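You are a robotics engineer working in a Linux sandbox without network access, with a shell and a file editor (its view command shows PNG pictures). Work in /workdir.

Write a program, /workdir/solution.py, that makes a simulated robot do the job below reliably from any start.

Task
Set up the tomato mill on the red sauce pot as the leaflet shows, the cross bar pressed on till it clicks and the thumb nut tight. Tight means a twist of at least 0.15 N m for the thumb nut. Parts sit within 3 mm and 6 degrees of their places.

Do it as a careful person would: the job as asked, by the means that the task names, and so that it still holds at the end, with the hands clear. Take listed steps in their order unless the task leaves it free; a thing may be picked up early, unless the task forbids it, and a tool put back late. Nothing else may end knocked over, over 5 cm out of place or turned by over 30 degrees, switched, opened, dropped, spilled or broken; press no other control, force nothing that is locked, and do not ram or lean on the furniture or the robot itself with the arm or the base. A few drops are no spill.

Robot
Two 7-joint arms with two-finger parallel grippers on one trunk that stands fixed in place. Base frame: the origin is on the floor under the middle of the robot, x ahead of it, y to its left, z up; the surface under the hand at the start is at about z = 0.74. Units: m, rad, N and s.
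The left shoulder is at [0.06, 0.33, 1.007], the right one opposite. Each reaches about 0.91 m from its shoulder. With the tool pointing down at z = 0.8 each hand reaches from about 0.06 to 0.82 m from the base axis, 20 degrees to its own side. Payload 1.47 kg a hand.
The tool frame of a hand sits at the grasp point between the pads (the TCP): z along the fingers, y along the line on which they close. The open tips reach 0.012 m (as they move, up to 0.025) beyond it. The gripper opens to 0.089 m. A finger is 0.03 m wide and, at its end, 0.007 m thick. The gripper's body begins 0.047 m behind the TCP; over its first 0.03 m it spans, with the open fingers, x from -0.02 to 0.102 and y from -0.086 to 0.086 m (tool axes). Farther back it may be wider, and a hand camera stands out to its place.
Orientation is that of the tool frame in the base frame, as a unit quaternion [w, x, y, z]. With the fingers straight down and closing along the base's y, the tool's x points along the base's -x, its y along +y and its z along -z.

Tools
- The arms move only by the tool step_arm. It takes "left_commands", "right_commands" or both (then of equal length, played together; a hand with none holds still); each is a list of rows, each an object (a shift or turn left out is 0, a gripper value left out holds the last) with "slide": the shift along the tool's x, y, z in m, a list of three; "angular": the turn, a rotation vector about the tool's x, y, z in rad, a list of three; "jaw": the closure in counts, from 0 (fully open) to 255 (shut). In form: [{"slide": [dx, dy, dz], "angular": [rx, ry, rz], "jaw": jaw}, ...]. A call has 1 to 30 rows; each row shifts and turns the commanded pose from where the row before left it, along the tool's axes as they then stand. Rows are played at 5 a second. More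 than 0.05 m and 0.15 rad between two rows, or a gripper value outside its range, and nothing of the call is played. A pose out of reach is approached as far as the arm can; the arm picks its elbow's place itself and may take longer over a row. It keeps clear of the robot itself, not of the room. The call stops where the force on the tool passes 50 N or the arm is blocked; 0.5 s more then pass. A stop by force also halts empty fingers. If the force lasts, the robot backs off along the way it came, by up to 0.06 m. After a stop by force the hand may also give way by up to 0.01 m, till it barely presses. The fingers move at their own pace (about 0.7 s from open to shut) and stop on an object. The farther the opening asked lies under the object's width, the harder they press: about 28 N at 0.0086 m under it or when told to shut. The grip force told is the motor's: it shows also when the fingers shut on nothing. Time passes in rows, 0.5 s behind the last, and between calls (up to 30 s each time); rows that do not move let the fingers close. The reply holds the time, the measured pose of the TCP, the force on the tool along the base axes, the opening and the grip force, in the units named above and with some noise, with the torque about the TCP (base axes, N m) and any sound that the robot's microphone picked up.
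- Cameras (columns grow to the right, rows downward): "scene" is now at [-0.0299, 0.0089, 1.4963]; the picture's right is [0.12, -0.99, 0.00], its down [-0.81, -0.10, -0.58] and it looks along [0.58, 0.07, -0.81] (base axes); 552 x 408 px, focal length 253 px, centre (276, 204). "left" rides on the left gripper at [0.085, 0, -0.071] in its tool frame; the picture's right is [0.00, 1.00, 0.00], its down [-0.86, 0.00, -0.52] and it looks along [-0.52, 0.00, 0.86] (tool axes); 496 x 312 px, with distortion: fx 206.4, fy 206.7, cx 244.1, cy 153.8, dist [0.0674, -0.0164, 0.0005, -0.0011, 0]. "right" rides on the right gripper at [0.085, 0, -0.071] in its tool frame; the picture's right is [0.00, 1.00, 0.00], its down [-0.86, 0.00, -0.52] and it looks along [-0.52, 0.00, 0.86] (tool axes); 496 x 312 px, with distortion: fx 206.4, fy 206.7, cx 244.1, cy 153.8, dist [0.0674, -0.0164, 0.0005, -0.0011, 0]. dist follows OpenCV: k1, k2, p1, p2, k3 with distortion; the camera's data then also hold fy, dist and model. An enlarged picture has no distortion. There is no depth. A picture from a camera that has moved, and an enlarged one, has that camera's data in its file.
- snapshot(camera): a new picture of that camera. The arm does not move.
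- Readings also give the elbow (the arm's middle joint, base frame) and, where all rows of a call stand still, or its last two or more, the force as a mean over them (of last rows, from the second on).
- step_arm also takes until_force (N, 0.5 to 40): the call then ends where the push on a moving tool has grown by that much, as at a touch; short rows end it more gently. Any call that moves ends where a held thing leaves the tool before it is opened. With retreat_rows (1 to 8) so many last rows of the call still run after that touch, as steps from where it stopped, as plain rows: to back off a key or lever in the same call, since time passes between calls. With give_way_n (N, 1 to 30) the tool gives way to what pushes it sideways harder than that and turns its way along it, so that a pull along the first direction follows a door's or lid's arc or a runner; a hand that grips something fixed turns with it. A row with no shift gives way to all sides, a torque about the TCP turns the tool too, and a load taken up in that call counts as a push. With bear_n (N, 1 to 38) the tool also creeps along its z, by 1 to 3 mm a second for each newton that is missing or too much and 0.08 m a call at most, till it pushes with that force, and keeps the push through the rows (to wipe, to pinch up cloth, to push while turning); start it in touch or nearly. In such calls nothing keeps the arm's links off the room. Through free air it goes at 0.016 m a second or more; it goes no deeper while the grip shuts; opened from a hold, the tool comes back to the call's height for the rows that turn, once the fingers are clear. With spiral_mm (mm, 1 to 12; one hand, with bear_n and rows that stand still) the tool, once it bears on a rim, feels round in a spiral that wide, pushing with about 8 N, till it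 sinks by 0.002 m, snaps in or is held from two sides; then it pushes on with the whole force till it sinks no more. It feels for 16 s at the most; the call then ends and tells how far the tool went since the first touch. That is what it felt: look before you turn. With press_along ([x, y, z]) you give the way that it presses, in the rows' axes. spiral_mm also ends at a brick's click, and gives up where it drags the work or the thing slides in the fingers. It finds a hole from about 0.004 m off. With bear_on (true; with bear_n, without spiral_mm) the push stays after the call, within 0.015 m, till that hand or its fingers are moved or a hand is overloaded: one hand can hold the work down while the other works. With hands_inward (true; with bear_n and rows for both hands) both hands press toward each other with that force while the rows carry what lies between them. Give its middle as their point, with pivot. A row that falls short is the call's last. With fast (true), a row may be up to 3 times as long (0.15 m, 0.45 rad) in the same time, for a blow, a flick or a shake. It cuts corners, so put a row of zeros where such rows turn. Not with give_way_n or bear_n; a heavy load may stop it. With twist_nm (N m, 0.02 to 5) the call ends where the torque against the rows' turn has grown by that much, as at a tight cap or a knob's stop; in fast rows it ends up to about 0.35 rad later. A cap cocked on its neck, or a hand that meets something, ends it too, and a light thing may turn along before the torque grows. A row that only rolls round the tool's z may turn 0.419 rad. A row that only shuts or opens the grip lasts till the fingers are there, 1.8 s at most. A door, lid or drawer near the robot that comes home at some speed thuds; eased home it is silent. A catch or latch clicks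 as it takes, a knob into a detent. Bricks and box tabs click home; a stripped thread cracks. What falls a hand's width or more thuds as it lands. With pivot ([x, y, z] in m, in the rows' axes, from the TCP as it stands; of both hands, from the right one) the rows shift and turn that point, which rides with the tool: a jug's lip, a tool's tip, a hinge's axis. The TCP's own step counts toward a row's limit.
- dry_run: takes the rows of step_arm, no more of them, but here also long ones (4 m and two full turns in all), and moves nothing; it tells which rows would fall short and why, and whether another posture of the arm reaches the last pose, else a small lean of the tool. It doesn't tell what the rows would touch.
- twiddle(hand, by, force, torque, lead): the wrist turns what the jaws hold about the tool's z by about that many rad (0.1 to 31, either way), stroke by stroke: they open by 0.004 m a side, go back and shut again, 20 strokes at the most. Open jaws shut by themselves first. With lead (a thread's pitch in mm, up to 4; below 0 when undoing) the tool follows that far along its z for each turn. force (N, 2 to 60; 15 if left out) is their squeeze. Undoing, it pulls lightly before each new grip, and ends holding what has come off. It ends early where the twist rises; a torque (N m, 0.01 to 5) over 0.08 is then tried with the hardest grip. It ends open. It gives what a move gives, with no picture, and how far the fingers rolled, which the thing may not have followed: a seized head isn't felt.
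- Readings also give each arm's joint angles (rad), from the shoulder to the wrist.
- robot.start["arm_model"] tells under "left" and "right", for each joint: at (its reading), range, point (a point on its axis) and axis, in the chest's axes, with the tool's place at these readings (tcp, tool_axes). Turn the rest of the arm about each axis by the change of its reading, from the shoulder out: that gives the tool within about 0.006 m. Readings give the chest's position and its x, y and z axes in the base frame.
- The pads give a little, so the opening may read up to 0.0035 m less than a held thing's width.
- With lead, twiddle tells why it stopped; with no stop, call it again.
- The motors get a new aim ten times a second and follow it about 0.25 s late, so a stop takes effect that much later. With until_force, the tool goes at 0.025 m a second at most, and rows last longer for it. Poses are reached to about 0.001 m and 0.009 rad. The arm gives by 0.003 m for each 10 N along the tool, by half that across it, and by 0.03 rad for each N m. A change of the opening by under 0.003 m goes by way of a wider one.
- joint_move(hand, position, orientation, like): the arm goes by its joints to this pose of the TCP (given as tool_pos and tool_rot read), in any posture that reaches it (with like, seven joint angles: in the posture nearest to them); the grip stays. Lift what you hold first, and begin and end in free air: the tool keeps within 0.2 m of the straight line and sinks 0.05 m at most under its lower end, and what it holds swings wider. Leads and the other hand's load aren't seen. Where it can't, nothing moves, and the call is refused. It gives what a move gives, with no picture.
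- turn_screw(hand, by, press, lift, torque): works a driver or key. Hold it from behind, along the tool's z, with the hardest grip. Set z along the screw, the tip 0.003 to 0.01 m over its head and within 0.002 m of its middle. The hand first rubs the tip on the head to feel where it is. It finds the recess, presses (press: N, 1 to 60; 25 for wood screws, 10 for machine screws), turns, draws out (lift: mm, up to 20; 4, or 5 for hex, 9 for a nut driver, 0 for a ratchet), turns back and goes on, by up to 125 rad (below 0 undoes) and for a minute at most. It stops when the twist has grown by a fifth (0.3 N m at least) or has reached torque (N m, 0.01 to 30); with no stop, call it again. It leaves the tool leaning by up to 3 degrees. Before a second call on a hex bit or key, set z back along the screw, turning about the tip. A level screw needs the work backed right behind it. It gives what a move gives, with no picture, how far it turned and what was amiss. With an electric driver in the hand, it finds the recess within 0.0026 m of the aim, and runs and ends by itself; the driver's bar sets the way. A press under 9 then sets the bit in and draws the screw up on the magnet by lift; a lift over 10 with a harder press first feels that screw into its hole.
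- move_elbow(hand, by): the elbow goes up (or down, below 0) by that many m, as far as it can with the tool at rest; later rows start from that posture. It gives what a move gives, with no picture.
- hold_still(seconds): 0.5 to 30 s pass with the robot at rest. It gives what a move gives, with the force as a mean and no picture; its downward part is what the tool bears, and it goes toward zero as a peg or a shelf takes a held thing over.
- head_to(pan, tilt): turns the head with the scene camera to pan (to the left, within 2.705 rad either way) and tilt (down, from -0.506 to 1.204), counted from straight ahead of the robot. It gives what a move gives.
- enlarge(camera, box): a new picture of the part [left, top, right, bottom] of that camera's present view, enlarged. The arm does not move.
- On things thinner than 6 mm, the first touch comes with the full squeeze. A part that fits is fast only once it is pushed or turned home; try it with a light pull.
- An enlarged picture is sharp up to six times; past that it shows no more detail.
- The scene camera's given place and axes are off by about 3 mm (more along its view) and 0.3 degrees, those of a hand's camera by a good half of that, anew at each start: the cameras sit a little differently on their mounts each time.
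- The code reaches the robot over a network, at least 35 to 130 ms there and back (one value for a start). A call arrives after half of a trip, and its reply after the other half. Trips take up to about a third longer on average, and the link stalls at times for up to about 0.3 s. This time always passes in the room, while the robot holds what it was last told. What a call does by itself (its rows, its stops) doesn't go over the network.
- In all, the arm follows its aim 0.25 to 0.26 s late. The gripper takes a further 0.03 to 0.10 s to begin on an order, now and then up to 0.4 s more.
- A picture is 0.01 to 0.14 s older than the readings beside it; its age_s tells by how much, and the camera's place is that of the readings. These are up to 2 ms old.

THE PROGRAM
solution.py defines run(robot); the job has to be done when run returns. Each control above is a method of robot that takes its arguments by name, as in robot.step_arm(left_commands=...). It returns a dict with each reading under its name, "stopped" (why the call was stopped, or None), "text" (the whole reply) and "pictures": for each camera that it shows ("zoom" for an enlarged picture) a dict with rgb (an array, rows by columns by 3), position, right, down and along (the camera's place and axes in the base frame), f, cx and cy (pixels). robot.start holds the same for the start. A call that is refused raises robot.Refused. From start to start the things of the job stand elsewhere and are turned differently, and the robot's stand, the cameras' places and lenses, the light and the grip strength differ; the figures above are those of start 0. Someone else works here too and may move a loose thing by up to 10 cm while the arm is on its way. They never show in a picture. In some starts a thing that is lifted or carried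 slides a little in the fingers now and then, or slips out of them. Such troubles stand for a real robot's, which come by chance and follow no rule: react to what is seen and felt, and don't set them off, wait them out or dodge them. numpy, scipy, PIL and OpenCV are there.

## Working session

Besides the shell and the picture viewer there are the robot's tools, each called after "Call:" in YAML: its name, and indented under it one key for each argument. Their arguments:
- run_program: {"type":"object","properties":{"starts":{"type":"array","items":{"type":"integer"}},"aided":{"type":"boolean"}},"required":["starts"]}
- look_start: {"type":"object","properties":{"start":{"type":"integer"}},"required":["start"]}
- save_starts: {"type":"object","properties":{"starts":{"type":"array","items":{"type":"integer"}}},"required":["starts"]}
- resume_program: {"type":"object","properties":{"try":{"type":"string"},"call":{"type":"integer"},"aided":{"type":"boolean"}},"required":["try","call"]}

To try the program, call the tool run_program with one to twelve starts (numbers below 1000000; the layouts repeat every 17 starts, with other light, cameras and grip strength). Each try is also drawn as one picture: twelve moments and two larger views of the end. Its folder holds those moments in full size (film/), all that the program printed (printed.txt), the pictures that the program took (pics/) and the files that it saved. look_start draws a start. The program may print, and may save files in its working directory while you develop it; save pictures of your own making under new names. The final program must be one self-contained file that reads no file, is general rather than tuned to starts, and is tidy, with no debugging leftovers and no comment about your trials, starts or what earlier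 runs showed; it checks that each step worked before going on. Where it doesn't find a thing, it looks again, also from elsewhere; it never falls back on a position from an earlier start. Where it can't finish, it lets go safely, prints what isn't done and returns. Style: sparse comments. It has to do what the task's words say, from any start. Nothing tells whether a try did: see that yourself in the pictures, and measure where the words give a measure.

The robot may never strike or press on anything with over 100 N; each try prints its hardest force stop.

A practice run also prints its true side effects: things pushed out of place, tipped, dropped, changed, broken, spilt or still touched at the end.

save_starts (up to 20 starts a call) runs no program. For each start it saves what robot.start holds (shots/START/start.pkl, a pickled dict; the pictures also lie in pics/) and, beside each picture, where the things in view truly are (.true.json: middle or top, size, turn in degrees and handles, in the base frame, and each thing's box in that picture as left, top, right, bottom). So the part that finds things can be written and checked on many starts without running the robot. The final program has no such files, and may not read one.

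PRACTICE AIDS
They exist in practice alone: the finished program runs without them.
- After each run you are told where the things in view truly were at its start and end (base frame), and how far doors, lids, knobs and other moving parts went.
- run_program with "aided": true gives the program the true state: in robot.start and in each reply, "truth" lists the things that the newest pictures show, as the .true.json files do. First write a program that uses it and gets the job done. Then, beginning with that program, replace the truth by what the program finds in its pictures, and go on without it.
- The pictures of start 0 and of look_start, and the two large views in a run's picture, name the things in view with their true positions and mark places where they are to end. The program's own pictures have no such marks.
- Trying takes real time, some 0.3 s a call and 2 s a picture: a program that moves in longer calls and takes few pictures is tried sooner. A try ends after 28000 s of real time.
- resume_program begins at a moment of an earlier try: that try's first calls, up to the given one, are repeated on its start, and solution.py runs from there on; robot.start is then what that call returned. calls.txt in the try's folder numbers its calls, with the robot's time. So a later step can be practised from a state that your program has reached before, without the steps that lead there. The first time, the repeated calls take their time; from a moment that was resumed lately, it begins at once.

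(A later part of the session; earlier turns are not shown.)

```bash
cd /workdir; cat src/80_job.py src/90_run.py
```

```text
# ---------------------------------------------------------------- the job

ORDER = ("bowl", "disc", "paddle", "spring", "bar", "crank", "nut")
REACH = 0.67
TWIST = 0.25

# For each part: what it sits on, and in how many ways round. Then, in mm: its height over that thing's foot;
# how far over its seat it arrives, and is lined up; how far short of its seat it may be let go; its play.
SEATS = dict(bowl=("pot", 2, 64, 65, 15, 6, 3), disc=("bowl", 12, 4, 105, 10, 4, 2), paddle=("disc", 12, 3, 95, 24, 5, 1),
             spring=("paddle", 12, 46, 100, 79, 30, 1), bar=("bowl", 2, 84, 68, 48, 9, 0.6),
             crank=("paddle", 4, 95, 50, 30, 4, 0.6), nut=("paddle", 12, 113, 35, 12, 3, 0.6))


class Job(Scene):
    """The steps of the job. unsure is set while the mill may have been shifted unseen."""

    unsure = False

    def seats(self, name):
        """The poses in which the part belongs on what has been set up so far."""
        base, ways, height = SEATS[name][:3]
        T = self.things[base]
        p = place(T, height * MM * Z)
        if "paddle" in self.fitted and name != "bowl":
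            p[:2] = place(self.things["paddle"], 0.11 * Z)[:2]
        yaws = bearing(T[:, 0]) + around(ways) + (TURN / 4 if name == "bar" else 0)
        if name == "bowl":
            towards = self.things[name][:3, 0] if name in self.fitted else [-1, 0.5, 0]
            yaws = [yaws[np.argmax(heading(yaws) @ towards)]]
        drops = (0, 0.02) if name == "spring" else (0,)
        return [frame(p + drop * Z, rot(yaw * Z)) for drop in drops for yaw in yaws]

    def rests(self, arm, name, R=np.eye(3), spare=0):
        """Poses for the part, tipped by R, on a free and handy spot of the table, and on so many less handy ones."""
        obstacles, hull = self.obstacles(name), SHAPES[name].hull @ R.T
        spots = grid(np.arange(self.table[0] + 0.08, 0.7, 0.03), np.arange(self.wall + 0.17, self.table[2] - 0.13, 0.03),
                     [TABLE - hull[:, 2].min()])
        out = norm((spots - arm.chain.shoulder)[:, :2])
        costs = (ramp(obstacles.room(spots, TABLE + 0.03), 0.14, 0.04) + ramp(abs(out - 0.45), 0.1, 0.25)
                 + 0.5 * norm((spots - self.things[name][:3, 3])[:, :2]))
        ranked = []
        for yaw in np.pi + spread(1.2, 0.4) if name == "bowl" else around(8):
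            points = spots[:, None] + hull[::len(hull) // 60] @ rot(yaw * Z).T
            free = np.minimum(obstacles.room(points), points[..., 0] - self.table[0]).min(1)
            cost = costs + 2 * ramp(free, 0.04, 0.01) + 9 * (free < 0.01)
            for _ in range(1 + spare):
                spot = spots[cost.argmin()]
                ranked.append((cost.min(), frame(spot, rot(yaw * Z) @ R)))
                cost = cost + 9 * (norm(spots - spot) < 0.08)
        return [T for cost, T in ranked if cost < min(entry[0] for entry in ranked) + 0.7 + 0.4 * spare]

    def stopovers(self, arm, name):
        """Sets of poses in which to put the part down for a new grip: upright, or else lying where it can be had better."""
        upright = self.rests(arm, name, spare=3)
        yield self.rests(arm, name)
        yield upright
        T = self.things[name]
        if lean(T) > 1:
            overturned = lean(T) > 2.3
            lying = self.rests(arm, name, rot(X * TURN / 4) if overturned else T[:3, :3], 2)
            for P in sorted(lying, key=lambda P: P[:3, 2] @ unit(P[:3, 3] - arm.chain.shoulder))[:12]:
                if self.plan(arm, name, P, self.seats(name), SEATS[name][3] * MM) or self.plan(arm, name, P, upright, 0.06, True):
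                    yield [shifted(P @ spin(roll), 0.01 * Z) for roll in around(24)] if overturned and name == "nut" else [P]

    def setting(self, arm, grasp, width, goals, rise, obstacles):
        """The goal at which a part held like that is best set down: (cost, goal, joint angles over it), or None."""
        lowest = min((goal[2, 3] for goal in goals), default=0)
        goals = [goal for goal in goals if goal[2, :3] @ grasp[2, :3] < 0.1 and abs(goal[2, :3] @ grasp[1, :3]) < 0.6]
        options = [(50 * (goal[2, 3] - lowest), [shifted(goal, h * Z) @ inv(grasp) for h in (lowest + rise - goal[2, 3], 0)],
                    width + 0.01) for goal in goals]
        return next(((cost, goals[i], q) for cost, i, q in arm.choose(options, obstacles)), None)

    def plan(self, arm, name, T, goals, rise, makeshift=False):
        """A grip that serves both to pick the part up at T and to set it down, or None."""
        obstacles, options, details = self.obstacles(name), [], []
        for alias in aliases(name, T):
            for (cost, P, width), (extra, play) in product(grips(name, alias, makeshift), ((0, 0.014), (0.7, 0.007))):
                options.append((cost + extra, [P @ frame(-0.07 * Z), P, shifted(P, 0.03 * Z)], width + play))
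                details.append((alias, inv(P) @ alias, width, width + play))
        best, least = None, np.inf
        for cost, i, q in arm.choose(options, obstacles, 40):
            alias, grasp, width, gap = details[i]
            if cost < least - 0.5 and hand_gaps(np.eye(4), gap, place(grasp, SHAPES[name].hull)).min() > 0.5 * MM:
                setting = self.setting(arm, grasp, width, goals, rise, obstacles)
                if setting and cost + setting[0] < least:
                    best, least = (*details[i], q), cost + setting[0]
        return best

    def grasp(self, arm, name, views, T, grasp, width, gap, q):
        """Closes the hand on the part at T, after a last look that it is still there."""
        shape, others = SHAPES[name], self.neighbours(name, T)
        self.things[name] = T
        arm.open(gap)
        arm.travel(T @ inv(grasp) @ frame(-0.07 * Z), q, self.obstacles())
        views = views + [arm.photo(place(T, shape.hull), 0.008)]
        T = fit(views, shape, *settled(name, T), others, reaches=(2, 1, 0.8))
        shares = agreement(views, shape, T, others)
        if shares[-1] < 0.45 * shares[:-1].mean():
            raise Setback(f"the {name} has been moved")
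        goal = T @ inv(grasp)
        arm.slide(goal @ frame(-0.07 * Z), still=0)
        arm.slide(goal, step=0.005, until_force=5)
        if norm((arm.pose - goal)[:3, 3]) > 0.003:
            raise Setback(f"the hand met something on its way to the {name}")
        grasp = inv(arm.pose) @ T
        grasp[1, 3] -= (inv(arm.pose) @ goal)[1, 3]
        arm.shut()
        if not 0.6 * width < arm.gap < width + 0.004:
            raise Setback(f"the hand did not get hold of the {name}")
        self.things[name] = T
        arm.held, arm.grasp, arm.width = name, grasp, width

    def pick(self, arm, name, views, grip):
        self.grasp(arm, name, views, *grip)
        rise = SEATS[name][3] * MM
        if not aloft(name, self.things[name]):
            arm.shift(0.03 * Z, step=0.006)
        elif not arm.shift(rise * Z, step=0.005, until_force=9 if name == "bowl" else 5):
            self.release(arm, rise)
            raise Setback(f"the {name} is stuck")
        arm.taken = arm.aim, arm.read("joint angles")

    def release(self, arm, rise):
        """Lets go, and draws the fingers up along their own faces."""
        self.things[arm.held] = arm.pose @ arm.grasp
        arm.open(arm.width + 0.012)
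        across = arm.pose[:3, 1]
        arm.shift(rise * unit(Z - across[2] * across), step=0.012)

    def put_down(self, arm, depth):
        """Lowers the held part until it touches, and lets go."""
        if arm.shift((0.015 - depth) * Z, step=0.005, until_force=5):
            arm.shift(-0.026 * Z, step=0.0015, until_force=4)
        self.release(arm, 0.07)

    def set_aside(self, arm, goals=()):
        """Puts the held part down at one of the goals, or on another free spot, or else back where it was."""
        obstacles = self.obstacles(arm.held)
        setting = (self.setting(arm, arm.grasp, arm.width, goals, 0.06, obstacles)
                   or self.setting(arm, arm.grasp, arm.width, self.rests(arm, arm.held, spare=3), 0.06, obstacles))
        stop = (shifted(setting[1], 0.06 * Z) @ inv(arm.grasp), setting[2]) if setting else arm.taken
        arm.travel(*stop, obstacles)
        self.put_down(arm, 0.06)

    def rake(self, arm, name):
        """Draws a part that cannot be gripped where it lies out into the open, with the finger tips."""
        T, obstacles, rests = self.things[name], self.obstacles(name), self.rests(arm, name)
        hull, middle = place(T, SHAPES[name].hull), place(T, SHAPES[name].centre) * [1, 1, 0]
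        level, gap = hull[:, 2].min() + 0.0025, min(0.3 * SHAPES[name].radius, 0.03)
        options, moves = [], []
        for length, angle in product((0.035, 0.06), around(24)):
            way = heading(angle)
            if way @ (rests[0][:3, 3] - T[:3, 3]) < 0 or obstacles.gaps(hull[::10] + length * way + 0.005 * Z).min() < 0.004:
                continue
            met = hull[abs((hull - middle) @ np.cross(Z, way)) < gap / 2 + 0.01]
            for tilt, flip in product(np.array([20, 30, 45]) * DEG, around(2)):
                behind = ((met - middle) @ way - (met[:, 2] - level).clip(0) * np.tan(tilt)).min() - 0.0025
                P = frame(middle + behind * way + level * Z, pointing(angle + np.pi, tilt)) @ frame([PAD, 0, -TIP]) @ spin(flip)
                options.append((tilt + 10 * length, [shifted(P, 0.06 * Z), P, shifted(P, (length + 0.003) * way)], gap))
                moves.append(length * way)
        for _, i, q in arm.choose(options, obstacles, 6):
            if self.plan(arm, name, shifted(T, moves[i]), rests, 0.06, True):
                above, first, last = options[i][1]
                arm.open(gap)
                arm.travel(above, q, self.obstacles())
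                if not arm.slide(first, step=0.005, until_force=4):
                    raise Setback(f"the fingers did not get behind the {name}")
                arm.slide(last, step=0.004, until_force=12)
                self.things[name] = shifted(T, moves[i])
                arm.shift(0.05 * Z)
                return
        raise Setback(f"the {name} lies where the hand cannot get at it")

    def fetch(self, arm, name):
        """Picks the part up in a grip fit for its seat; first moves it to where that can be had, if need be."""
        for _ in range(5):
            views = self.locate(arm, name)
            if self.seated(name):
                return
            grip = self.plan(arm, name, self.things[name], self.seats(name), SEATS[name][3] * MM)
            if grip:
                self.pick(arm, name, views, grip)
                return self.look_in_hand(arm)
            for goals in self.stopovers(arm, name):
                grip = self.plan(arm, name, self.things[name], goals, 0.06, True)
                if grip:
                    self.pick(arm, name, views, grip)
                    self.set_aside(arm, goals)
                    break
            else:
                self.rake(arm, name)
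        raise Setback(f"no good grip was found on the {name}")

    def insert(self, arm, goal, slack, play, tries):
        """Lowers the tool to goal in small steps, and tells whether it got there.

        Each time the part catches, the likeliest spot beside is tried.
        """
        spots = grid(spread(5 * play, play / 2), spread(5 * play, play / 2), [0])
        likely = (1 + (norm(spots) / (2 * play)) ** 2) ** -2.0
        spot = here = goal[:3, 3] * [1, 1, 0]
        ledge, free = np.inf, arm.read("mean force")
        while tries:
            push, height = arm.read("wrist_force") - free, arm.pose[2, 3] - goal[2, 3]
            pressing = push[2] > 2.5 + abs(free[2])
            if height < slack and (pressing or arm.aim[2, 3] < goal[2, 3] - 3.9 * MM):
                return True
            if pressing:
                if height < ledge - 0.003:
                    chance, ledge, centre = likely, height, spot
                chance = chance * (1 - 0.9 * np.exp(-0.5 * (norm(spots + centre - here) / play) ** 2))
                spot, tries = centre + spots[chance.argmax()], tries - 1
                arm.shift((arm.pose[2, 3] + 0.004 - arm.aim[2, 3]) * Z, still=0)
                arm.shift(spot - here - 1.5 * MM * Z, still=0)
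            else:
                here = arm.pose[:3, 3] * [1, 1, 0]
                spot = here + 2 * give(push) if give(push).any() else spot
                arm.shift(0.5 * (spot - here) - (1.4 if min(height, abs(height - ledge)) < 0.003 else 2.5) * MM * Z, still=0)
        return False

    def click(self, arm):
        """Presses the bar onto the pins, giving way to them, until it is heard to snap on."""
        for _ in range(20):
            if arm.snapped:
                return
            push, turn = arm.read("wrist_force"), arm.read("wrist_torque")[2]
            P = shifted(arm.aim, give(push) - 1.2 * MM * (push[2] < 11) * Z)
            arm.slide(frame(P[:3, 3], rot(0.045 * turn * (abs(turn) > 0.05) * Z) @ P[:3, :3]))
        raise Setback("the bar did not click on")

    def check_base(self, arm, name):
        """Looks at what the held part goes onto; gives the move by which that has been shifted since it was measured."""
        base = "pot" if name == "bowl" else "bowl"
        shape, T = SHAPES[base], self.things[base]
        views = [arm.photo(place(T, shape.hull), 0.015)]
        others = [(SHAPES[name], arm.pose @ arm.grasp)] + [(SHAPES[part], self.things[part]) for part in self.fitted[1:]]
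        starts = [T] + scan(views, shape, turned(base, T), grid(spread(0.016, 0.002), spread(0.016, 0.002), [0]), 0.002, 2)
        fits = [fit(views, shape, P, [0.005, 0.005, 0.0003, 0.002, 0.002, 0.1], others) for P in starts]
        seen = max(fits, key=lambda P: agreement(views, shape, P, others)[0])
        if agreement(views, shape, seen, others)[0] < 1.3 * SEEN:
            raise Setback(f"the {base} has been moved")
        way, turn = (seen - T)[:3, 3] * [1, 1, 0], rotvec(seen @ inv(T))[2]
        move = nudge(T, way, turn) if norm(way) > 0.002 or abs(turn) > 1.5 * DEG else np.eye(4)
        self.things.update({part: move @ self.things[part] for part in self.fitted or [base]})
        return move

    def put_on(self, arm, name):
        rise, entry, slack, play = np.array(SEATS[name][3:]) * MM
        obstacles, self.unsure = self.obstacles(name), name != "bowl"
        setting = self.setting(arm, arm.grasp, arm.width, self.seats(name), rise, obstacles)
        if not setting:
            raise Setback(f"the {name} cannot be brought to its place as it is held")
        _, seat, q = setting

        def tool(height):
            return shifted(seat, height * Z) @ inv(arm.grasp)

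        arm.travel(tool(rise), q, obstacles)
        del self.things[name]
        for tries in (10, 24):
            seat = self.check_base(arm, name) @ seat
            self.look_in_hand(arm)
            arm.slide(tool(rise), still=0)
            if not arm.slide(tool(entry), step=0.005, until_force=5):
                arm.shift(0.005 * Z)
            self.look_in_hand(arm)
            arm.slide(tool(entry), still=3)
            arm.snapped = False
            if self.insert(arm, tool(0), slack, play, tries):
                break
            arm.shift((tool(rise)[2, 3] - arm.aim[2, 3]) * Z, step=0.005)
        else:
            raise Setback(f"the {name} does not go into its place")
        if name == "bar":
            self.click(arm)
        self.release(arm, tool(rise)[2, 3] - arm.aim[2, 3])
        self.things[name] = seat

    def seated(self, name):
        T, seat = self.things[name], self.seats(name)[0]
        off, high, leaning = dict(bowl=(9, 2, 1.6), disc=(4, 4, 4), paddle=(4, 4, 4), bar=(3, 2.5, 4)).get(name, (5, 4, 12))
        if name == "bowl" and abs(wrap(bearing(T[:, 0]) - bearing(seat[:, 0]), np.pi)) > 15 * DEG:
            return False
        return norm((T - seat)[:2, 3]) < off * MM and -0.008 < T[2, 3] - seat[2, 3] < high * MM and lean(T) < leaning * DEG

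    def verify(self, arm, name):
        """Looks that the part sits well, and measures anew what the next part goes onto."""
        self.inspect(arm, name, *dict(disc=["bowl"], spring=["paddle", "bowl"], bar=["paddle"], crank=["paddle"]).get(name, []))
        if not self.seated(name):
            raise Setback(f"the {name} does not sit in its place")

    def drag(self, arm, name, views, goal):
        """Grips a thing and slides it to goal, with all that hangs on it."""
        T = self.things[name]
        move, way = goal @ inv(T), unit((goal - T)[:3, 3])
        found = grips(name, T, True)
        options = [(cost + 3 * abs(P[:3, 0] @ way), [P @ frame(-0.07 * Z), P, move @ P, shifted(move @ P, 0.06 * Z)], width + 0.016)
                   for cost, P, width in found]
        ranked = arm.choose(options, self.obstacles(name))
        if not ranked:
            raise Setback(f"the {name} cannot be gripped to move it")
        _, i, q = ranked[0]
        self.grasp(arm, name, views, T, inv(found[i][1]) @ T, found[i][2], options[i][2], q)
        goal = move @ self.things[name] @ inv(arm.grasp)
        if arm.slide(goal, step=0.005, until_force=20):
            arm.steer(goal[:3, 3])
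        self.release(arm, 0.06)

    def bring_pot(self):
        """Draws the pot nearer if the right hand could not work over it."""
        for _ in range(3):
            views = self.locate(self.left, "pot")
            T, obstacles = self.things["pot"], self.obstacles("pot")
            if norm((T[:3, 3] - self.right.chain.shoulder)[:2]) < REACH:
                return
            moves = grid(spread(0.24, 0.01), spread(0.24, 0.01), [0])
            out = norm((T[:3, 3] + moves - self.right.chain.shoulder)[:, :2])
            moves = moves[(out < REACH - 0.008) & (out > REACH - 0.03)]
            hull = place(T, SHAPES["pot"].hull[::12])
            free = np.min([obstacles.room(hull + share * moves[:, None]).min(1) for share in (0.33, 0.67, 1)], axis=0)
            move = moves[np.argmin(norm(moves) + 0.1 * ramp(free, 0.03, 0.005) + (free < 0.005))]
            self.drag(self.left, "pot", views, shifted(T, move))
        raise Setback("the pot is out of reach")

    def find_mill(self):
        """Finds the bowl on the pot; the pot and what has been fitted are where it has taken them."""
        before = self.things["bowl"]
        carried = {name: self.things.pop(name) for name in ["pot"] + self.fitted[1:]}
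        try:
            self.locate(self.right, "bowl")
        finally:
            move = self.things.setdefault("bowl", before) @ inv(before)
            self.things.update({name: move @ T for name, T in carried.items()})
        self.inspect(self.right, self.fitted[-1], *{"paddle"} & set(self.fitted[:-1]))

    def install(self, name):
        arm = self.left if name == "bowl" else self.right
        if not arm.mount.any():
            self.locate(arm, "bowl")
        if name == "bowl" and not ("bowl" in self.things and aloft(name, self.things[name])):
            self.bring_pot()
        elif self.unsure:
            self.find_mill()
        self.unsure = False
        self.fetch(arm, name)
        if arm.held:
            self.put_on(arm, name)
            self.verify(arm, name)
        self.unsure = False
        self.fitted.append(name)

    def over_nut(self):
        """Brings the open right hand down round the nut."""
        arm, obstacles = self.right, self.obstacles("nut")
        spot = self.things["nut"][:3, 3] + (TIP + 0.0045) * Z
        outward = bearing(spot - arm.chain.shoulder)
        options = [(abs(a), [frame(spot + h * Z, pointing(outward + a)) for h in (0.035, 0)], 0.04) for a in spread(1.5, 0.5)]
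        ranked = arm.choose(options, obstacles)
        if not ranked:
            raise Setback("the nut is out of reach")
        above, down = options[ranked[0][1]][1]
        arm.open(0.04)
        arm.travel(above, ranked[0][2], self.obstacles())
        if not arm.slide(down, step=0.005, until_force=5):
            raise Setback("the hand met something on its way to the nut")

    def block_crank(self):
        """Holds the shut left fingers in the knob's way, so that the paddle cannot turn with the nut."""
        arm, obstacles = self.left, self.obstacles(beside=self.right)
        centre = place(self.things["paddle"], 0.129 * Z)
        options = []
        for angle, tilt in product(around(24), (85, 70)):
            P = frame(centre + 0.07 * heading(angle), pointing(angle + np.pi, tilt * DEG)) @ frame(-TIP * Z)
            options.append((abs(wrap(angle - 2.1)) + (tilt < 80), [P @ frame(-0.06 * Z), P], 0))
        ranked = arm.choose(options, obstacles)
        if not ranked:
            raise Setback("the left hand cannot get at the crank")
        before, post = options[ranked[0][1]][1]
        arm.shut()
        arm.travel(before, ranked[0][2], obstacles)
        if not arm.slide(post, step=0.005, until_force=4):
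            raise Setback("the left hand met something on its way to the crank")
        return before

    def tighten(self):
        self.use(self.right)
        self.over_nut()
        before, tight = self.block_crank(), False
        for _ in range(6):
            reply = self.right.call("twiddle", hand="right", by=12, lead=1, torque=TWIST)
            self.right.aim = self.right.pose
            tight = "torque asked for" in str(reply["stopped"])
            if tight:
                break
        self.right.open(0.04)
        self.right.shift(0.04 * Z)
        knob = bearing((before - self.things["paddle"])[:3, 3]) + 0.27
        self.left.slide(before, step=0.01)
        turn = spin(knob - bearing(self.things["crank"][:, 0]))
        self.things["paddle"] = self.things["paddle"] @ turn
        self.things["crank"] = frame(place(self.things["paddle"], 0.095 * Z), rot(knob * Z))
        self.things["nut"] = frame(place(self.things["paddle"], 0.107 * Z))
        self.inspect(self.right, "crank", "nut")
        if not tight or self.things["nut"][2, 3] > TABLE + HOOKED + 0.1165 or lean(self.things["crank"]) > 4 * DEG:
            raise Setback("the nut is not tight")

    def centre(self):
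        """Sees that the mill stands true on the pot; if not, moves it by the bar."""
        for tolerance in (1.0, 1.2, 1.6, 2.0):
            views = self.inspect(self.right, "pot", "bowl", "bar")
            seat, bowl = self.seats("bowl")[0], self.things["bowl"]
            miss, turn = (seat - bowl)[:3, 3] * [1, 1, 0], rotvec(seat @ inv(bowl))[2]
            if norm(miss) < tolerance * MM and abs(turn) < 3.5 * DEG:
                return
            moved = {name: nudge(bowl, miss, turn) @ self.things[name] for name in self.fitted}
            self.drag(self.right, "bar", views, moved["bar"])
            self.things.update(moved)
        raise Setback("the mill does not stay in the middle of the pot")

    def back_off(self, arm):
        """Frees the hand and takes it clear of the work."""
        if arm.held in ("pot", *self.fitted) or not arm.held and arm.read("grasp_force") > 5 and arm.gap > 0.002:
            arm.open(arm.gap + 0.012)
        try:
            if arm.pose[2, 3] < 1.0:
                arm.aim = arm.pose
                sideways = arm.pose[2, 2] > -0.4 and not arm.held
                arm.shift(-0.06 * arm.pose[:3, 2] if sideways else np.clip(0.985 - arm.pose[2, 3], 0.02, 0.13) * Z, step=0.008)
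            if arm.held:
                self.things[arm.held] = arm.pose @ arm.grasp
                self.set_aside(arm)
        except Setback as setback:
            print(f"setback: {setback}")
            if arm.held:
                self.put_down(arm, arm.pose[2, 3] - TABLE)

    def persist(self, step, *arguments):
        """Does a step, starting it afresh after each setback."""
        for tries_left in range(4, -1, -1):
            try:
                return step(*arguments)
            except Setback as setback:
                print(f"setback: {setback}")
                self.back_off(self.right)
                self.back_off(self.left)
                if not tries_left:
                    raise


def give(push):
    """The sideways shift that takes a push off the tool."""
    return 0.15 * MM * push * [1, 1, 0] * (norm(push[:2]) > 1.3)


def run(robot):
    job = Job(robot)
    steps = [("look over the table", job.survey)] + [(f"fit the {name}", job.install, name) for name in ORDER]
    steps += [("tighten the nut", job.tighten), ("centre the mill", job.centre)]
    try:
        while steps:
            job.persist(*steps[0][1:])
            steps.pop(0)
        job.park(job.right)
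        print("The mill is set up.")
    except Setback:
        print("Not done:", ", ".join(step[0] for step in steps))
```

```bash
cd /workdir; cat dev/tail.py dev/lib.py dev/mk.sh dev/sm.py dev/resume.py dev/rep.py dev/replay.py dev/fake.py dev/t_plan.py dev/t_odd.py dev/hv.py
```

```text
# ================= dev logging
import pickle, time, traceback, builtins, os
_LOG = open('log.txt', 'w'); _TR = {}; _REC = []; _J = []
def _w(*a):
    _LOG.write(('%.0f ' % _J[0].readings['t'] if _J else '') + ' '.join(str(x) for x in a) + '\n'); _LOG.flush()
def print(*a):
    _w('>>>', *a)
    if str(a[0]).startswith(('Not done', 'The mill')): builtins.print(str(a)[:40])
def _show(T): return '(%.1f,%.1f,%.1f) y%.1f l%.1f' % (*(T[:3, 3] * 1000), bearing(T[:, 0]) / DEG, lean(T) / DEG)
def _err(name, T):
    t = _TR.get(name)
    if not t: return ''
    y = t['yaw'] * DEG; c = np.array(t['centre'], float); m = place(T, SHAPES[name].centre)
    if name == 'bowl': y += TURN / 4; c -= 0.052 * heading(y); m = place(T, 0.04 * Z)
    if name == 'crank': c -= 0.041 * heading(y); m = place(T, 0.02 * Z)
    dy = wrap(bearing(T[:, 0]) - y, np.pi if name in ('pot', 'bar') else TURN) / DEG if name in ('pot', 'bowl', 'paddle', 'bar', 'crank') else 0
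    return 'ERR(%.1f,%.1f,%.1f) dy%.1f tilt%d' % (*(m - c)[:2] * 1000, (place(T, SHAPES[name].hull)[:, 2].min() - t['foot_top_z'][0]) * 1000, dy, t['tilt'])
class _Proxy:
    def __init__(s, r): s._r = r; s.start = r.start; s.Refused = r.Refused; s.n = 0
    def __getattr__(s, k):
        f = getattr(s._r, k)
        def g(**kw):
            s.n += 1
            try: o = f(**kw)
            except s.Refused as e: s.n -= 1; _w('REFUSED', k, str(e)[:200]); raise
            for t in o.get('truth', []) if o.get('pictures') else []: _TR[t['name'].split()[-1]] = t
            extra = [l[:150] for l in o['text'].split('\n') if not l.startswith(('t:', 'left', 'right', 'chest', 'head', 'taken', 'stops so', 'zoom', 'scene', 'truth'))]
            if k not in ('enlarge', 'snapshot'):
                h = kw.get('hand') or ('left' if 'left_commands' in kw else 'right')
                _LOG.write('    #%d %s %s t%.1f p%s F%s M%s gap %.1f q3 %.2f %s\n' % (s.n, k, h[0], o['t'], np.round(np.array(o[h + '_tool_pos']) * 1000, 1).tolist(), o[h + '_wrist_force'], o[h + '_wrist_torque'], o[h + '_finger_gap'] * 1000, o[h + '_joint angles'][2], extra or ''))
                if _J and _J[0].wall is not None and k in ('step_arm', 'joint_move'):
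                    a = getattr(_J[0], h); c = a.chain.links(np.array([o[h + '_joint angles']]))[0][:, 1].min() - LINK - _J[0].wall
                    if c < 0.008: _w('NEARWALL %.1f' % (c * 1000))
                    if k == 'joint_move' and abs(np.array(o[h + '_joint angles']) - kw['like']).max() > 0.15: _w('POSTURE', np.round(kw['like'], 2), o[h + '_joint angles'])
            return o
        return g
def _vd(v): return dict(png=cv2.imencode('.png', v.rgb)[1], f=v.f, middle=v.middle, nominal=v.nominal, mount=v.mount.copy(), fingers=v.fingers)
def _rec(kind, **k):
    _REC.append(dict(kind=kind, t=_J[0].readings['t'], truth=dict(_TR), **k)); pickle.dump(_REC[-1], open('rec.pkl', 'ab'))
def _wrap(cls, name, after=None, before=None):
    f = getattr(cls, name)
    def g(self, *a, **k):
        t = time.process_time(); ctx = before(self, *a, **k) if before else None
        try: r = f(self, *a, **k)
        except Setback as e:
            if after: after(self, e, ctx, time.process_time() - t, *a, **k)
            raise
        if after: after(self, r, ctx, time.process_time() - t, *a, **k)
        return r
    setattr(cls, name, g)
_AG = []; _agreement = agreement
def agreement(views, shape, T, others=()):
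    r = _agreement(views, shape, T, others); _AG.append((r, T, views)); del _AG[:-8]; return r
def _after_match(s, r, ctx, dt, arm, name, views, starts, shifts, step):
    sh, T, _ = _AG[-1]
    _w('MATCH#%d' % len(_REC), name, 'FAIL' if isinstance(r, Setback) else 'ok', np.round(sh, 2), _show(T), _err(name, T), 'cpu%.0f' % dt, np.round(arm.mount * 1000, 1) if len(views) > 2 else '')
    _rec('match', name=name, views=[_vd(v) for v in views], guess=ctx.get(name), T=T, things=ctx, fitted=list(s.fitted), nstarts=len(starts))
_wrap(Scene, 'match', _after_match, lambda s, *a: dict(s.things))
def _after_hand(s, r, ctx, dt, arm):
    name, G = ctx; T = arm.pose @ arm.grasp; d = arm.grasp @ inv(G); pv = (TIP - 0.008) * Z
    _w('HAND#%d' % len(_REC), name, 'FAIL' if isinstance(r, Setback) else 'ok', [round(float(a[0][0]), 2) for a in _AG[-4:]], 'd', np.round((place(d, pv) - pv) * 1000, 1), np.round(rotvec(d) / DEG, 1), _show(T), _err(name, T), 'cpu%.0f' % dt)
    _rec('hand', name=name, views=[_vd(v) for v in _AG[-1][2]], guess=arm.pose @ G, T=T, tool=arm.pose, things=dict(s.things))
_wrap(Scene, 'look_in_hand', _after_hand, lambda s, arm: (arm.held, arm.grasp.copy()))
def _after_last(label):
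    def f(s, r, ctx, dt, arm, name, *a):
        sh, T, views = _AG[-1]; nm = name if label == 'GRASP' else 'pot' if name == 'bowl' else 'bowl'
        _w(label + '#%d' % len(_REC), nm, r if isinstance(r, Setback) else 'ok' if r is None or np.allclose(r, np.eye(4)) else 'MOVED', np.round(sh, 2), _show(T), _err(nm, T), 'gap %.1f' % (arm.gap * 1000))
        _rec(label, name=nm, views=[_vd(views[-1])], T=T, tool=arm.pose, things=dict(s.things))
    return f
_wrap(Job, 'grasp', _after_last('GRASP')); _wrap(Job, 'check_base', _after_last('BASE'))
def _after_plan(s, r, ctx, dt, arm, name, T, goals, rise, makeshift=False):
    if r: P = r[0] @ inv(r[1]); _w('PLAN', name, 'makeshift' * makeshift, 'tilt %.0f pitch %.0f yaw %.0f gap %.0f q' % (np.arccos(-P[2, 2]) / DEG, np.arccos(np.clip(-r[1][2, 2], -1, 1)) / DEG, bearing(P[:, 0]) / DEG, r[3] * 1000), np.round(r[4], 2), 'cpu%.0f' % dt)
    else: _w('PLAN', name, 'makeshift' * makeshift, 'NONE cpu%.0f' % dt)
_wrap(Job, 'plan', _after_plan)
def _after_route(s, r, ctx, dt, goal, q, ob):
    if r[0] > 6 or dt > 6:
        _w('ROUTE#%d cpu%.0f cost %.0f stops %d held %s from %s to %s' % (len(_REC), dt, r[0], len(r[1]), s.held, _show(s.aim), _show(goal)))
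        _rec('route', name=s.side, q0=s.read('joint angles'), aim=s.aim, goal=goal, q=q, wall=ob.wall, cloud=ob.cloud.astype('f4'), held=s.held, grasp=s.grasp, gap=s.gap)
_wrap(Arm, 'route', _after_route)
_wrap(Scene, 'survey', lambda s, r, c, dt: _w('SURVEY', np.round(s.table, 3), 'cpu%.0f' % dt, *['\n      %s %s %s' % (n, _show(T), _err(n, T)) for n, T in s.things.items()]))
_wrap(Scene, 'sightings', lambda s, r, c, dt, o, n: (_w('SIGHT#%d' % len(_REC), n, [_show(T) + _err(n, T) for T in r], 'cpu%.0f' % dt), _rec('sight', name=n, views=[_vd(o.view)], things=dict(s.things), table=s.table, backdrop=s.backdrop, T=r[0] if r else np.eye(4))))
for _n in ('install', 'put_on', 'insert', 'click', 'set_aside', 'rake', 'bring_pot', 'drag', 'tighten', 'centre', 'back_off'):
    _wrap(Job, _n, None, lambda s, *a, _n=_n: _w('--', _n, *[x for x in a if isinstance(x, str)], 'call', s.robot.n))
_wrap(Job, 'persist', None, lambda s, step, *a: pickle.dump(dict(n=s.robot.n, step=(step.__name__, *a), mounts=(s.left.mount, s.right.mount), **{k: getattr(s, k) for k in ('things', 'fitted', 'table', 'wall', 'fixtures', 'backdrop')}), open('state.pkl', 'ab')))
_init = Scene.__init__
_RESUME = None
def _init2(s, robot):
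    if _RESUME:
        import base64, zlib
        st, start = pickle.loads(zlib.decompress(base64.b64decode(_RESUME))); now = robot.start; robot.start = start; robot.n = st['n']
    _init(s, robot); _J.append(s)
    if _RESUME:
        s.readings.update(now); s.left.aim, s.right.aim = s.left.pose, s.right.pose
        s.left.mount[:], s.right.mount[:] = st['mounts']
        for k in ('things', 'fitted', 'table', 'wall', 'fixtures', 'backdrop'): setattr(s, k, st[k])
        _p = s.persist; go = []
        def persist(step, *a):
            go.append(1)
            if len(go) > st['idx']: _p(step, *a)
        s.persist = persist
Scene.__init__ = _init2
_run = run
def run(robot):
    try: _run(_Proxy(robot))
    except Exception: _w(traceback.format_exc()); builtins.print(traceback.format_exc()[-700:])
    _w('END cpu %.0f' % time.process_time(), *['\n      %s %s' % (n, {k: t[k] for k in ('centre', 'yaw', 'tilt', 'foot_top_z')}) for n, t in _TR.items()])
import glob,pickle,sys,json,time,os
for _f in sorted(glob.glob('/workdir/src/[1-8]*.py')): exec(compile(open(_f).read(),_f,'exec'))
np.set_printoptions(precision=4,suppress=True,linewidth=160)
def from_truth(t):
    n=t['name'].split()[-1]; y=t['yaw']*DEG; c=np.array(t['centre'],float); c[2]=t['foot_top_z'][0]
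    if n=='bowl': y+=TURN/4; c-=0.052*heading(y)
    if n=='crank': c-=0.041*heading(y)
    return frame(c,rot(y*Z))
def tdict(tr): return {t['name'].split()[-1]:t for t in (tr.values() if isinstance(tr,dict) else tr)}
def overlay(v,items,sc=2,others=(),gamma=0.75,crop=False,label=None):
    im=cv2.resize(v.rgb[...,::-1],None,fx=sc,fy=sc,interpolation=cv2.INTER_CUBIC); im=(255*(im/255.)**gamma).astype(np.uint8); us=[]
    for sh,T in items:
        p,a=v.edges(sh,T,others)
        if not len(p): continue
        u=(v.project(place(T,p))+.5)*sc-.5; us.append(u)
        for x in np.round(u).astype(int): cv2.circle(im,tuple(x),0 if sc<1.9 else 1,(0,255,0),-1)
    if crop and us:
        u=np.vstack(us); lo=np.maximum(u.min(0)-25,0).astype(int); hi=(u.max(0)+25).astype(int); im=im[lo[1]:hi[1],lo[0]:hi[0]].copy()
    if label: cv2.putText(im,label,(3,13),0,0.45,(0,255,255),1)
    return im
def sheet(ims,cols,out='/tmp/a.png'):
    H=max(i.shape[0] for i in ims);W=max(i.shape[1] for i in ims)
    ims=[cv2.copyMakeBorder(i,0,H-i.shape[0]+2,0,W-i.shape[1]+2,0) for i in ims]
    while len(ims)%cols: ims.append(np.zeros_like(ims[0]))
    cv2.imwrite(out,np.vstack([np.hstack(ims[i:i+cols]) for i in range(0,len(ims),cols)]))
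def survey_data(k): return pickle.load(open(glob.glob('/workdir/runs/00[89]_start%d/survey.pkl'%(k+17))[0],'rb'))
def tcp(o,h='right'):
    q=o[h+'_tool_rot']; return frame(o[h+'_tool_pos'],Rotation.from_quat([*q[1:],q[0]]).as_matrix())
def show(T): return '%s yaw %.1f lean %.1f'%(np.round(T[:3,3]*1000,1),bearing(T[:,0])/DEG,lean(T)/DEG)
def tune(make,theta,steps,groups,rounds=4):
    """groups: [views,T,doubt,calibrate]"""
    def val(th):
        S=make(**th); return sum(agreement(g[0],S,g[1]).sum() for g in groups)/sum(len(g[0]) for g in groups)
    for r in range(rounds):
        S=make(**theta)
        for g in groups: g[1]=fit(g[0],S,g[1],g[2],calibrate=g[3],reaches=(2,1,.7))
        for k in steps:
            d=np.array([-3,-2,-1,0,1,2,3])*steps[k]*(1 if r<2 else .5); v=[val({**theta,k:theta[k]+x}) for x in d]
            v=np.convolve(np.pad(v,1,'edge'),[.2,.6,.2],'valid'); theta[k]=round(float(theta[k]+d[np.argmax(v)]),2)
        print(round(val(theta),4),theta,flush=True)
    return make(**theta)
def logged(r): return pickle.load(open('/workdir/runs/'+r+'/log.pkl','rb'))
def recs(r):
    f=open(glob.glob('/workdir/runs/'+r+'*/rec.pkl')[0],'rb'); out=[]
    while True:
        try: out.append(pickle.load(f))
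        except EOFError: return out
def views_of(rec,mount=None):
    m=rec['views'][0]['mount'].copy() if mount is None else mount; out=[]
    for d in rec['views']:
        R=d['nominal']; out.append(View(dict(rgb=cv2.imdecode(d['png'],1),f=d['f'],cx=d['middle'][0],cy=d['middle'][1],position=R[:3,3],right=R[:3,0],down=R[:3,1],along=R[:3,2]),m,d['fingers']))
    return out
#!/bin/bash
cd /workdir; cat src/*.py > solution.py; [ "$1" = clean ] || cat dev/tail.py >> solution.py; python3 -m py_compile solution.py && wc -l solution.py
import sys,re,glob
for r in sys.argv[1:]:
  for f in sorted(glob.glob('/workdir/runs/%s*/log.txt'%r)):
    L=open(f).read().split('\n'); print('==',f.split('/')[-2],'L%d'%(int(re.search(r'start(\d+)',f).group(1))%17)); ins=[]; part=''; n0=None
    for l in L:
        m=re.match(r'\d+ -- put_on (\w+)',l)
        if m: part=m.group(1)
        if n0 is not None and l.startswith('    #'): n0+=1
        elif n0 is not None and not 'NEARWALL' in l: ins.append('%s:%d'%(part[:3],n0)); n0=None
        if '-- insert' in l: n0=0
        if l.startswith('    #'):
            if re.search(r'heard: (?!snap)|blocked|passed 50|left the tool|fell short',l): print('   ',l[4:40],l[l.find("['")if "['" in l else l.find('["'):][:130])
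            continue
        if l.startswith('      ') or 'POSTURE' in l: continue
        e=re.search(r'ERR\((.*?),(.*?),(.*?)\)',l); big=e and 'SIGHT' not in l and max(abs(float(e.group(1))),abs(float(e.group(2))))>(5 if 'HAND' in l and 'bowl' in l else 2.6)
        if big or re.search(r'>>>|MOVED|FAIL|NONE|REFUSED|NEARWALL|ROUTE|SIGHT|-- (rake|set_aside)|Error|File|END',l): print(l[:165])
    print('   inserts',' '.join(ins))
# usage: resume.py RUN step [part]  -> builds solution.py that starts at that step; prints the call to resume from
import sys,pickle,glob,re,base64,zlib,os,numpy as np
d=glob.glob('/workdir/runs/'+sys.argv[1]+'*')[0]; f=open(d+'/state.pkl','rb')
idx='survey bowl disc paddle spring bar crank nut tighten centre'.split().index(sys.argv[2])
for _ in range(idx+1): st=pickle.load(f)
st['idx']=idx
start=pickle.load(open('/workdir/shots/%d/start.pkl'%(int(re.search(r'start(\d+)',d).group(1))%17),'rb'))
for p in start['pictures'].values(): p['rgb']=np.zeros_like(p['rgb'])
os.system('/workdir/dev/mk.sh'); s=open('/workdir/solution.py').read()
open('/workdir/solution.py','w').write(s.replace('_RESUME = None','_RESUME = %r'%base64.b64encode(zlib.compress(pickle.dumps((st,start))))))
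print(d,'call',st['n'])
import re
def rep(path,name,body):
    s=open(path).read()
    m=re.search(r'^( *)(def|class) %s\b'%name,s,re.M); ind=m.group(1)
    e=re.search(r'\n\n+(?=%s)'%('|'.join(' '*k+r'\S' for k in range(0,len(ind)+1,4))+r'|\Z'),s[m.start():])
    open(path,'w').write(s[:m.start()]+body.strip('\n')+s[m.start()+e.start():])
def sub(path,a,b):
    s=open(path).read(); assert s.count(a)==1,(s.count(a),a); open(path,'w').write(s.replace(a,b))
exec(open('/workdir/dev/lib.py').read())
import types
_t=open('/workdir/dev/tail.py').read(); _TR={}; exec(_t[_t.index('def _show'):_t.index('class _Proxy')])
AG=[]; _ag=agreement
def agreement(views,shape,T,others=()):
    r=_ag(views,shape,T,others); AG.append((r,T)); return r
def replay(run,names=None,kinds=('match','hand'),upto=999):
    s=Scene.__new__(Scene); M={'left':np.zeros(6),'right':np.zeros(6)}; last={}; G=None; side='left'; out=[]
    for i,r in enumerate(recs(run)[:upto]):
        if r['kind'] in ('sight','route'): continue
        n=r['name']; _TR.clear(); _TR.update(r['truth']); s.things=dict(r['things']); cal=len(r['views'])==4
        if cal and M['left'].any(): side='right'
        if names and n not in names and not cal: continue
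        arm=types.SimpleNamespace(mount=M[side],held=None); V=views_of(r,M[side]); t=time.time(); ok='ok'
        if r['kind']=='match':
            if 'match' not in kinds and not cal: last[n]=fit(V,SHAPES[n],*settled(n,r['T']),s.neighbours(n,r['T'])); continue
            s.fitted=r['fitted']; g=r['guess']
            if r['nstarts']>1: a=(likely_poses(n,g),grid(spread(0.021,0.003),spread(0.021,0.003),[0] if n=='pot' else [0,.004,.008,.012]),0.003)
            else: a=([g],grid(spread(0.006,0.002),spread(0.006,0.002),spread(0.006,0.003)),0.002)
            try: s.match(arm,n,V,*a)
            except Setback: ok='FAIL'
            sh,T=AG[-1]; last[n]=T
            print(i,'M',n,ok,np.round(sh,2),'z%.1f l%.1f'%(T[2,3]*1000,lean(T)/DEG),_err(n,T),np.round(arm.mount*1000,1) if cal else '')
        elif r['kind']=='GRASP':
            T=fit(V,SHAPES[n],last.get(n,r['T']),[.0005,.0005,.0002,.003,.003,.01]); G=inv(r['tool'])@T; first=True
        elif r['kind']=='hand' and 'hand' in kinds:
            if first: G[1,3]=(inv(r['tool'])@r['guess'])[1,3] if n=='bowl' else G[1,3]-(G@np.r_[np.array(PINCHES[n][0])*MM,1])[1]
            first=False; arm.pose,arm.grasp,arm.held,arm.photo=r['tool'],G,n,lambda *a:V[0]; AG.clear()
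            try: s.look_in_hand(arm)
            except Setback: ok='FAIL'
            d=arm.grasp@inv(G); pv=(TIP-.008)*Z; G=arm.grasp; T=arm.pose@G
            print(i,'H',n,ok,[round(float(a[0][0]),2) for a in AG],'d',np.round((place(d,pv)-pv)*1000,1),np.round(rotvec(d)/DEG,1),'l%.1f'%(lean(T)/DEG),_err(n,T),'%.0fs'%(time.time()-t))
            out.append((i,V[0],T,n))
    return out
if __name__=='__main__':
    replay(sys.argv[1],sys.argv[2].split(',') if len(sys.argv)>2 and sys.argv[2]!='-' else None,sys.argv[3].split(',') if len(sys.argv)>3 else ('match','hand'))
exec(open('/workdir/dev/lib.py').read())
class FR:
    class Refused(Exception): pass
def fake(arm):
    def swing(goal,q):
        arm.aim=goal; arm.readings[arm.side+'_joint angles']=q; setp(goal); arm.n+=1
    def setp(goal):
        arm.readings[arm.side+'_tool_pos']=goal[:3,3]; arm.readings[arm.side+'_tool_rot']=np.roll(Rotation.from_matrix(goal[:3,:3]).as_quat(),1)
    def slide(goal,*a,**k):
        arm.aim=goal; setp(goal); arm.readings[arm.side+'_joint angles']=arm.chain.solve(goal[None],arm.read('joint angles')[2])[0][0]; return True
    arm.steer=lambda *a: None; arm.n=0; arm.swing=swing; arm.slide=slide; arm.play=lambda *a,**k: True
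def setup(k):
    s=survey_data(k); v=View(stitch(s['full'],s['tiles'])); o=Overview(v); TR=tdict(s['truth']); c=o.leaflet(); tb=o.table()
    things,cn=pickle.load(open('/tmp/things%d.pkl'%k,'rb'))
    for n in TR:
        if n in things and TR[n]['tilt']<1: things[n]=from_truth(TR[n])
        elif n=='spring': things[n]=shifted(resting(n,rot((TR[n]['yaw']*DEG)*Z)@rot(X*TURN/4)),np.array(TR[n]['centre'])*[1,1,0])
    r=FR(); r.start=pickle.load(open('/workdir/shots/%d/start.pkl'%k,'rb')); j=Job(r); fake(j.left); fake(j.right)
    j.park(j.left); j.park(j.right)
    j.table=tb; j.wall=tb[1]-0.013; j.things=things
    j.fixtures=np.vstack([resample(resample(np.array([c[:2],c[:1:-1]]),0.01).swapaxes(0,1),0.01).reshape(-1,3),cn.reshape(-1,3)])
    j.locate=lambda *a: []
    def grasp(arm,name,views,T,G,w,gap,q): arm.swing(T@inv(G),q); arm.held,arm.grasp,arm.width=name,G,w
    j.grasp=grasp
    return j
exec(open('/workdir/dev/fake.py').read())
for k in map(int,sys.argv[1:]):
    j=setup(k); things=j.things; grasp=j.grasp
    p0=things['pot'][:3,3].copy(); j.bring_pot()
    out='L%d pot %s'%(k,np.round((j.things['pot'][:3,3]-p0)[:2]*1000))
    for n in ORDER:
        t=time.time(); arm=j.left if n=='bowl' else j.right; out+=' | '+n[:3]
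        try:
            for it in range(4):
                g=j.plan(arm,n,j.things[n],j.seats(n),SEATS[n][3]*MM)
                if g: break
                R=j.rests(arm,n); g=j.plan(arm,n,j.things[n],R,0.06,True)
                if g: P=g[0]@inv(g[1]); grasp(arm,n,0,*g); j.set_aside(arm); out+=' relay(t%.0f->%s)'%(np.arccos(-P[2,2])/DEG,np.round(j.things[n][:2,3],2))
                else: j.rake(arm,n); out+=' rake'
            P=g[0]@inv(g[1]); st=j.setting(arm,g[1],g[2],j.seats(n),SEATS[n][3]*MM,j.obstacles(n)); Q=st[1]@inv(g[1])
            out+=' t%.0f/%.0f c%.1f'%(np.arccos(-P[2,2])/DEG,np.arccos(np.clip(-Q[2,2],-1,1))/DEG,st[0]); j.things[n]=st[1]; j.fitted.append(n)
        except Setback as e: out+=' '+str(e); j.things[n]=j.seats(n)[0]
        if time.time()-t>4: out+=' (%.0fs)'%(time.time()-t)
    try: j.over_nut(); b=j.block_crank(); out+=' | post %.0f q7 %.1f'%(bearing((b-j.things['nut'])[:3,3])/DEG,j.right.read('joint angles')[6])
    except Setback as e: out+=' '+str(e)
    print(out,flush=True)
exec(open('/workdir/dev/fake.py').read())
rng=np.random.default_rng(int(sys.argv[1]))
CASES=dict(nutU=('nut',rot(np.pi*X)),nutS=('nut',rot(np.pi/2*X)),crankS=('crank',rot(np.pi/2*X)),crankU=('crank',rot(155*DEG*Y)),padS=('paddle',None),barS=('bar',rot(np.pi/2*X)),discU=('disc',rot(160*DEG*X)),sprS=('spring',rot(np.pi/2*X)))
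for k in map(int,sys.argv[3:]):
  for c in sys.argv[2].split(','):
    n,R=CASES[c]; j=setup(k); j.bring_pot()
    if R is None: R=rot(116*DEG*heading(rng.uniform(0,TURN)))
    for m in ORDER[:ORDER.index(n)]: j.things[m]=j.seats(m)[0]; j.fitted.append(m)
    p=place(j.things[n],SHAPES[n].centre)*[1,1,0]
    for _ in range(50):
        T=shifted(resting(n,rot(rng.uniform(0,TURN)*Z)@R),p+rng.normal(0,.03,3)*[1,1,0])
        if j.obstacles(n).gaps(place(T,SHAPES[n].hull)+.004*Z).min()>.002: break
    j.things[n]=T; out='L%d %s %s'%(k,c,np.round(T[:2,3],2)); t=time.time()
    def grasp(arm,name,views,T,G,w,gap,q):
        global out; arm.swing(T@inv(G),q); arm.held,arm.grasp,arm.width=name,G,w; out+=' | l%.0f tilt%.0f'%(lean(T)/DEG,np.arccos(min(1,-arm.pose[2,2]))/DEG)
    j.grasp=grasp; j.look_in_hand=lambda a:None; _r=j.rake
    def rake(*a):
        global out; out+=' rake'; _r(*a)
    j.rake=rake
    def pd(arm,d):
        global out; arm.shift(-d*Z); out+='>%.0f'%(np.arccos(min(1,-arm.pose[2,2]))/DEG); j.release(arm,.07)
    j.put_down=pd
    try: j.fetch(j.right,n); out+=' OK'
    except Setback as e: out+=' '+str(e)
    print(out,'%.0fs'%(time.time()-t),flush=True)
# usage: hv.py RUN:idx,idx ...  -> overlays of recorded views
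exec(open('/workdir/dev/lib.py').read())
ims=[]
for a in sys.argv[1:]:
    run,idx=a.split(':'); R=recs(run)
    for i in map(int,idx.split(',')):
        r=R[i]
        for v in views_of(r): ims.append(overlay(v,[(SHAPES[r['name']],r['T'])],1.05,(),0.65,label='%s %d %s'%(run[-2:],i,r['kind'])))
sheet(ims,3)
```

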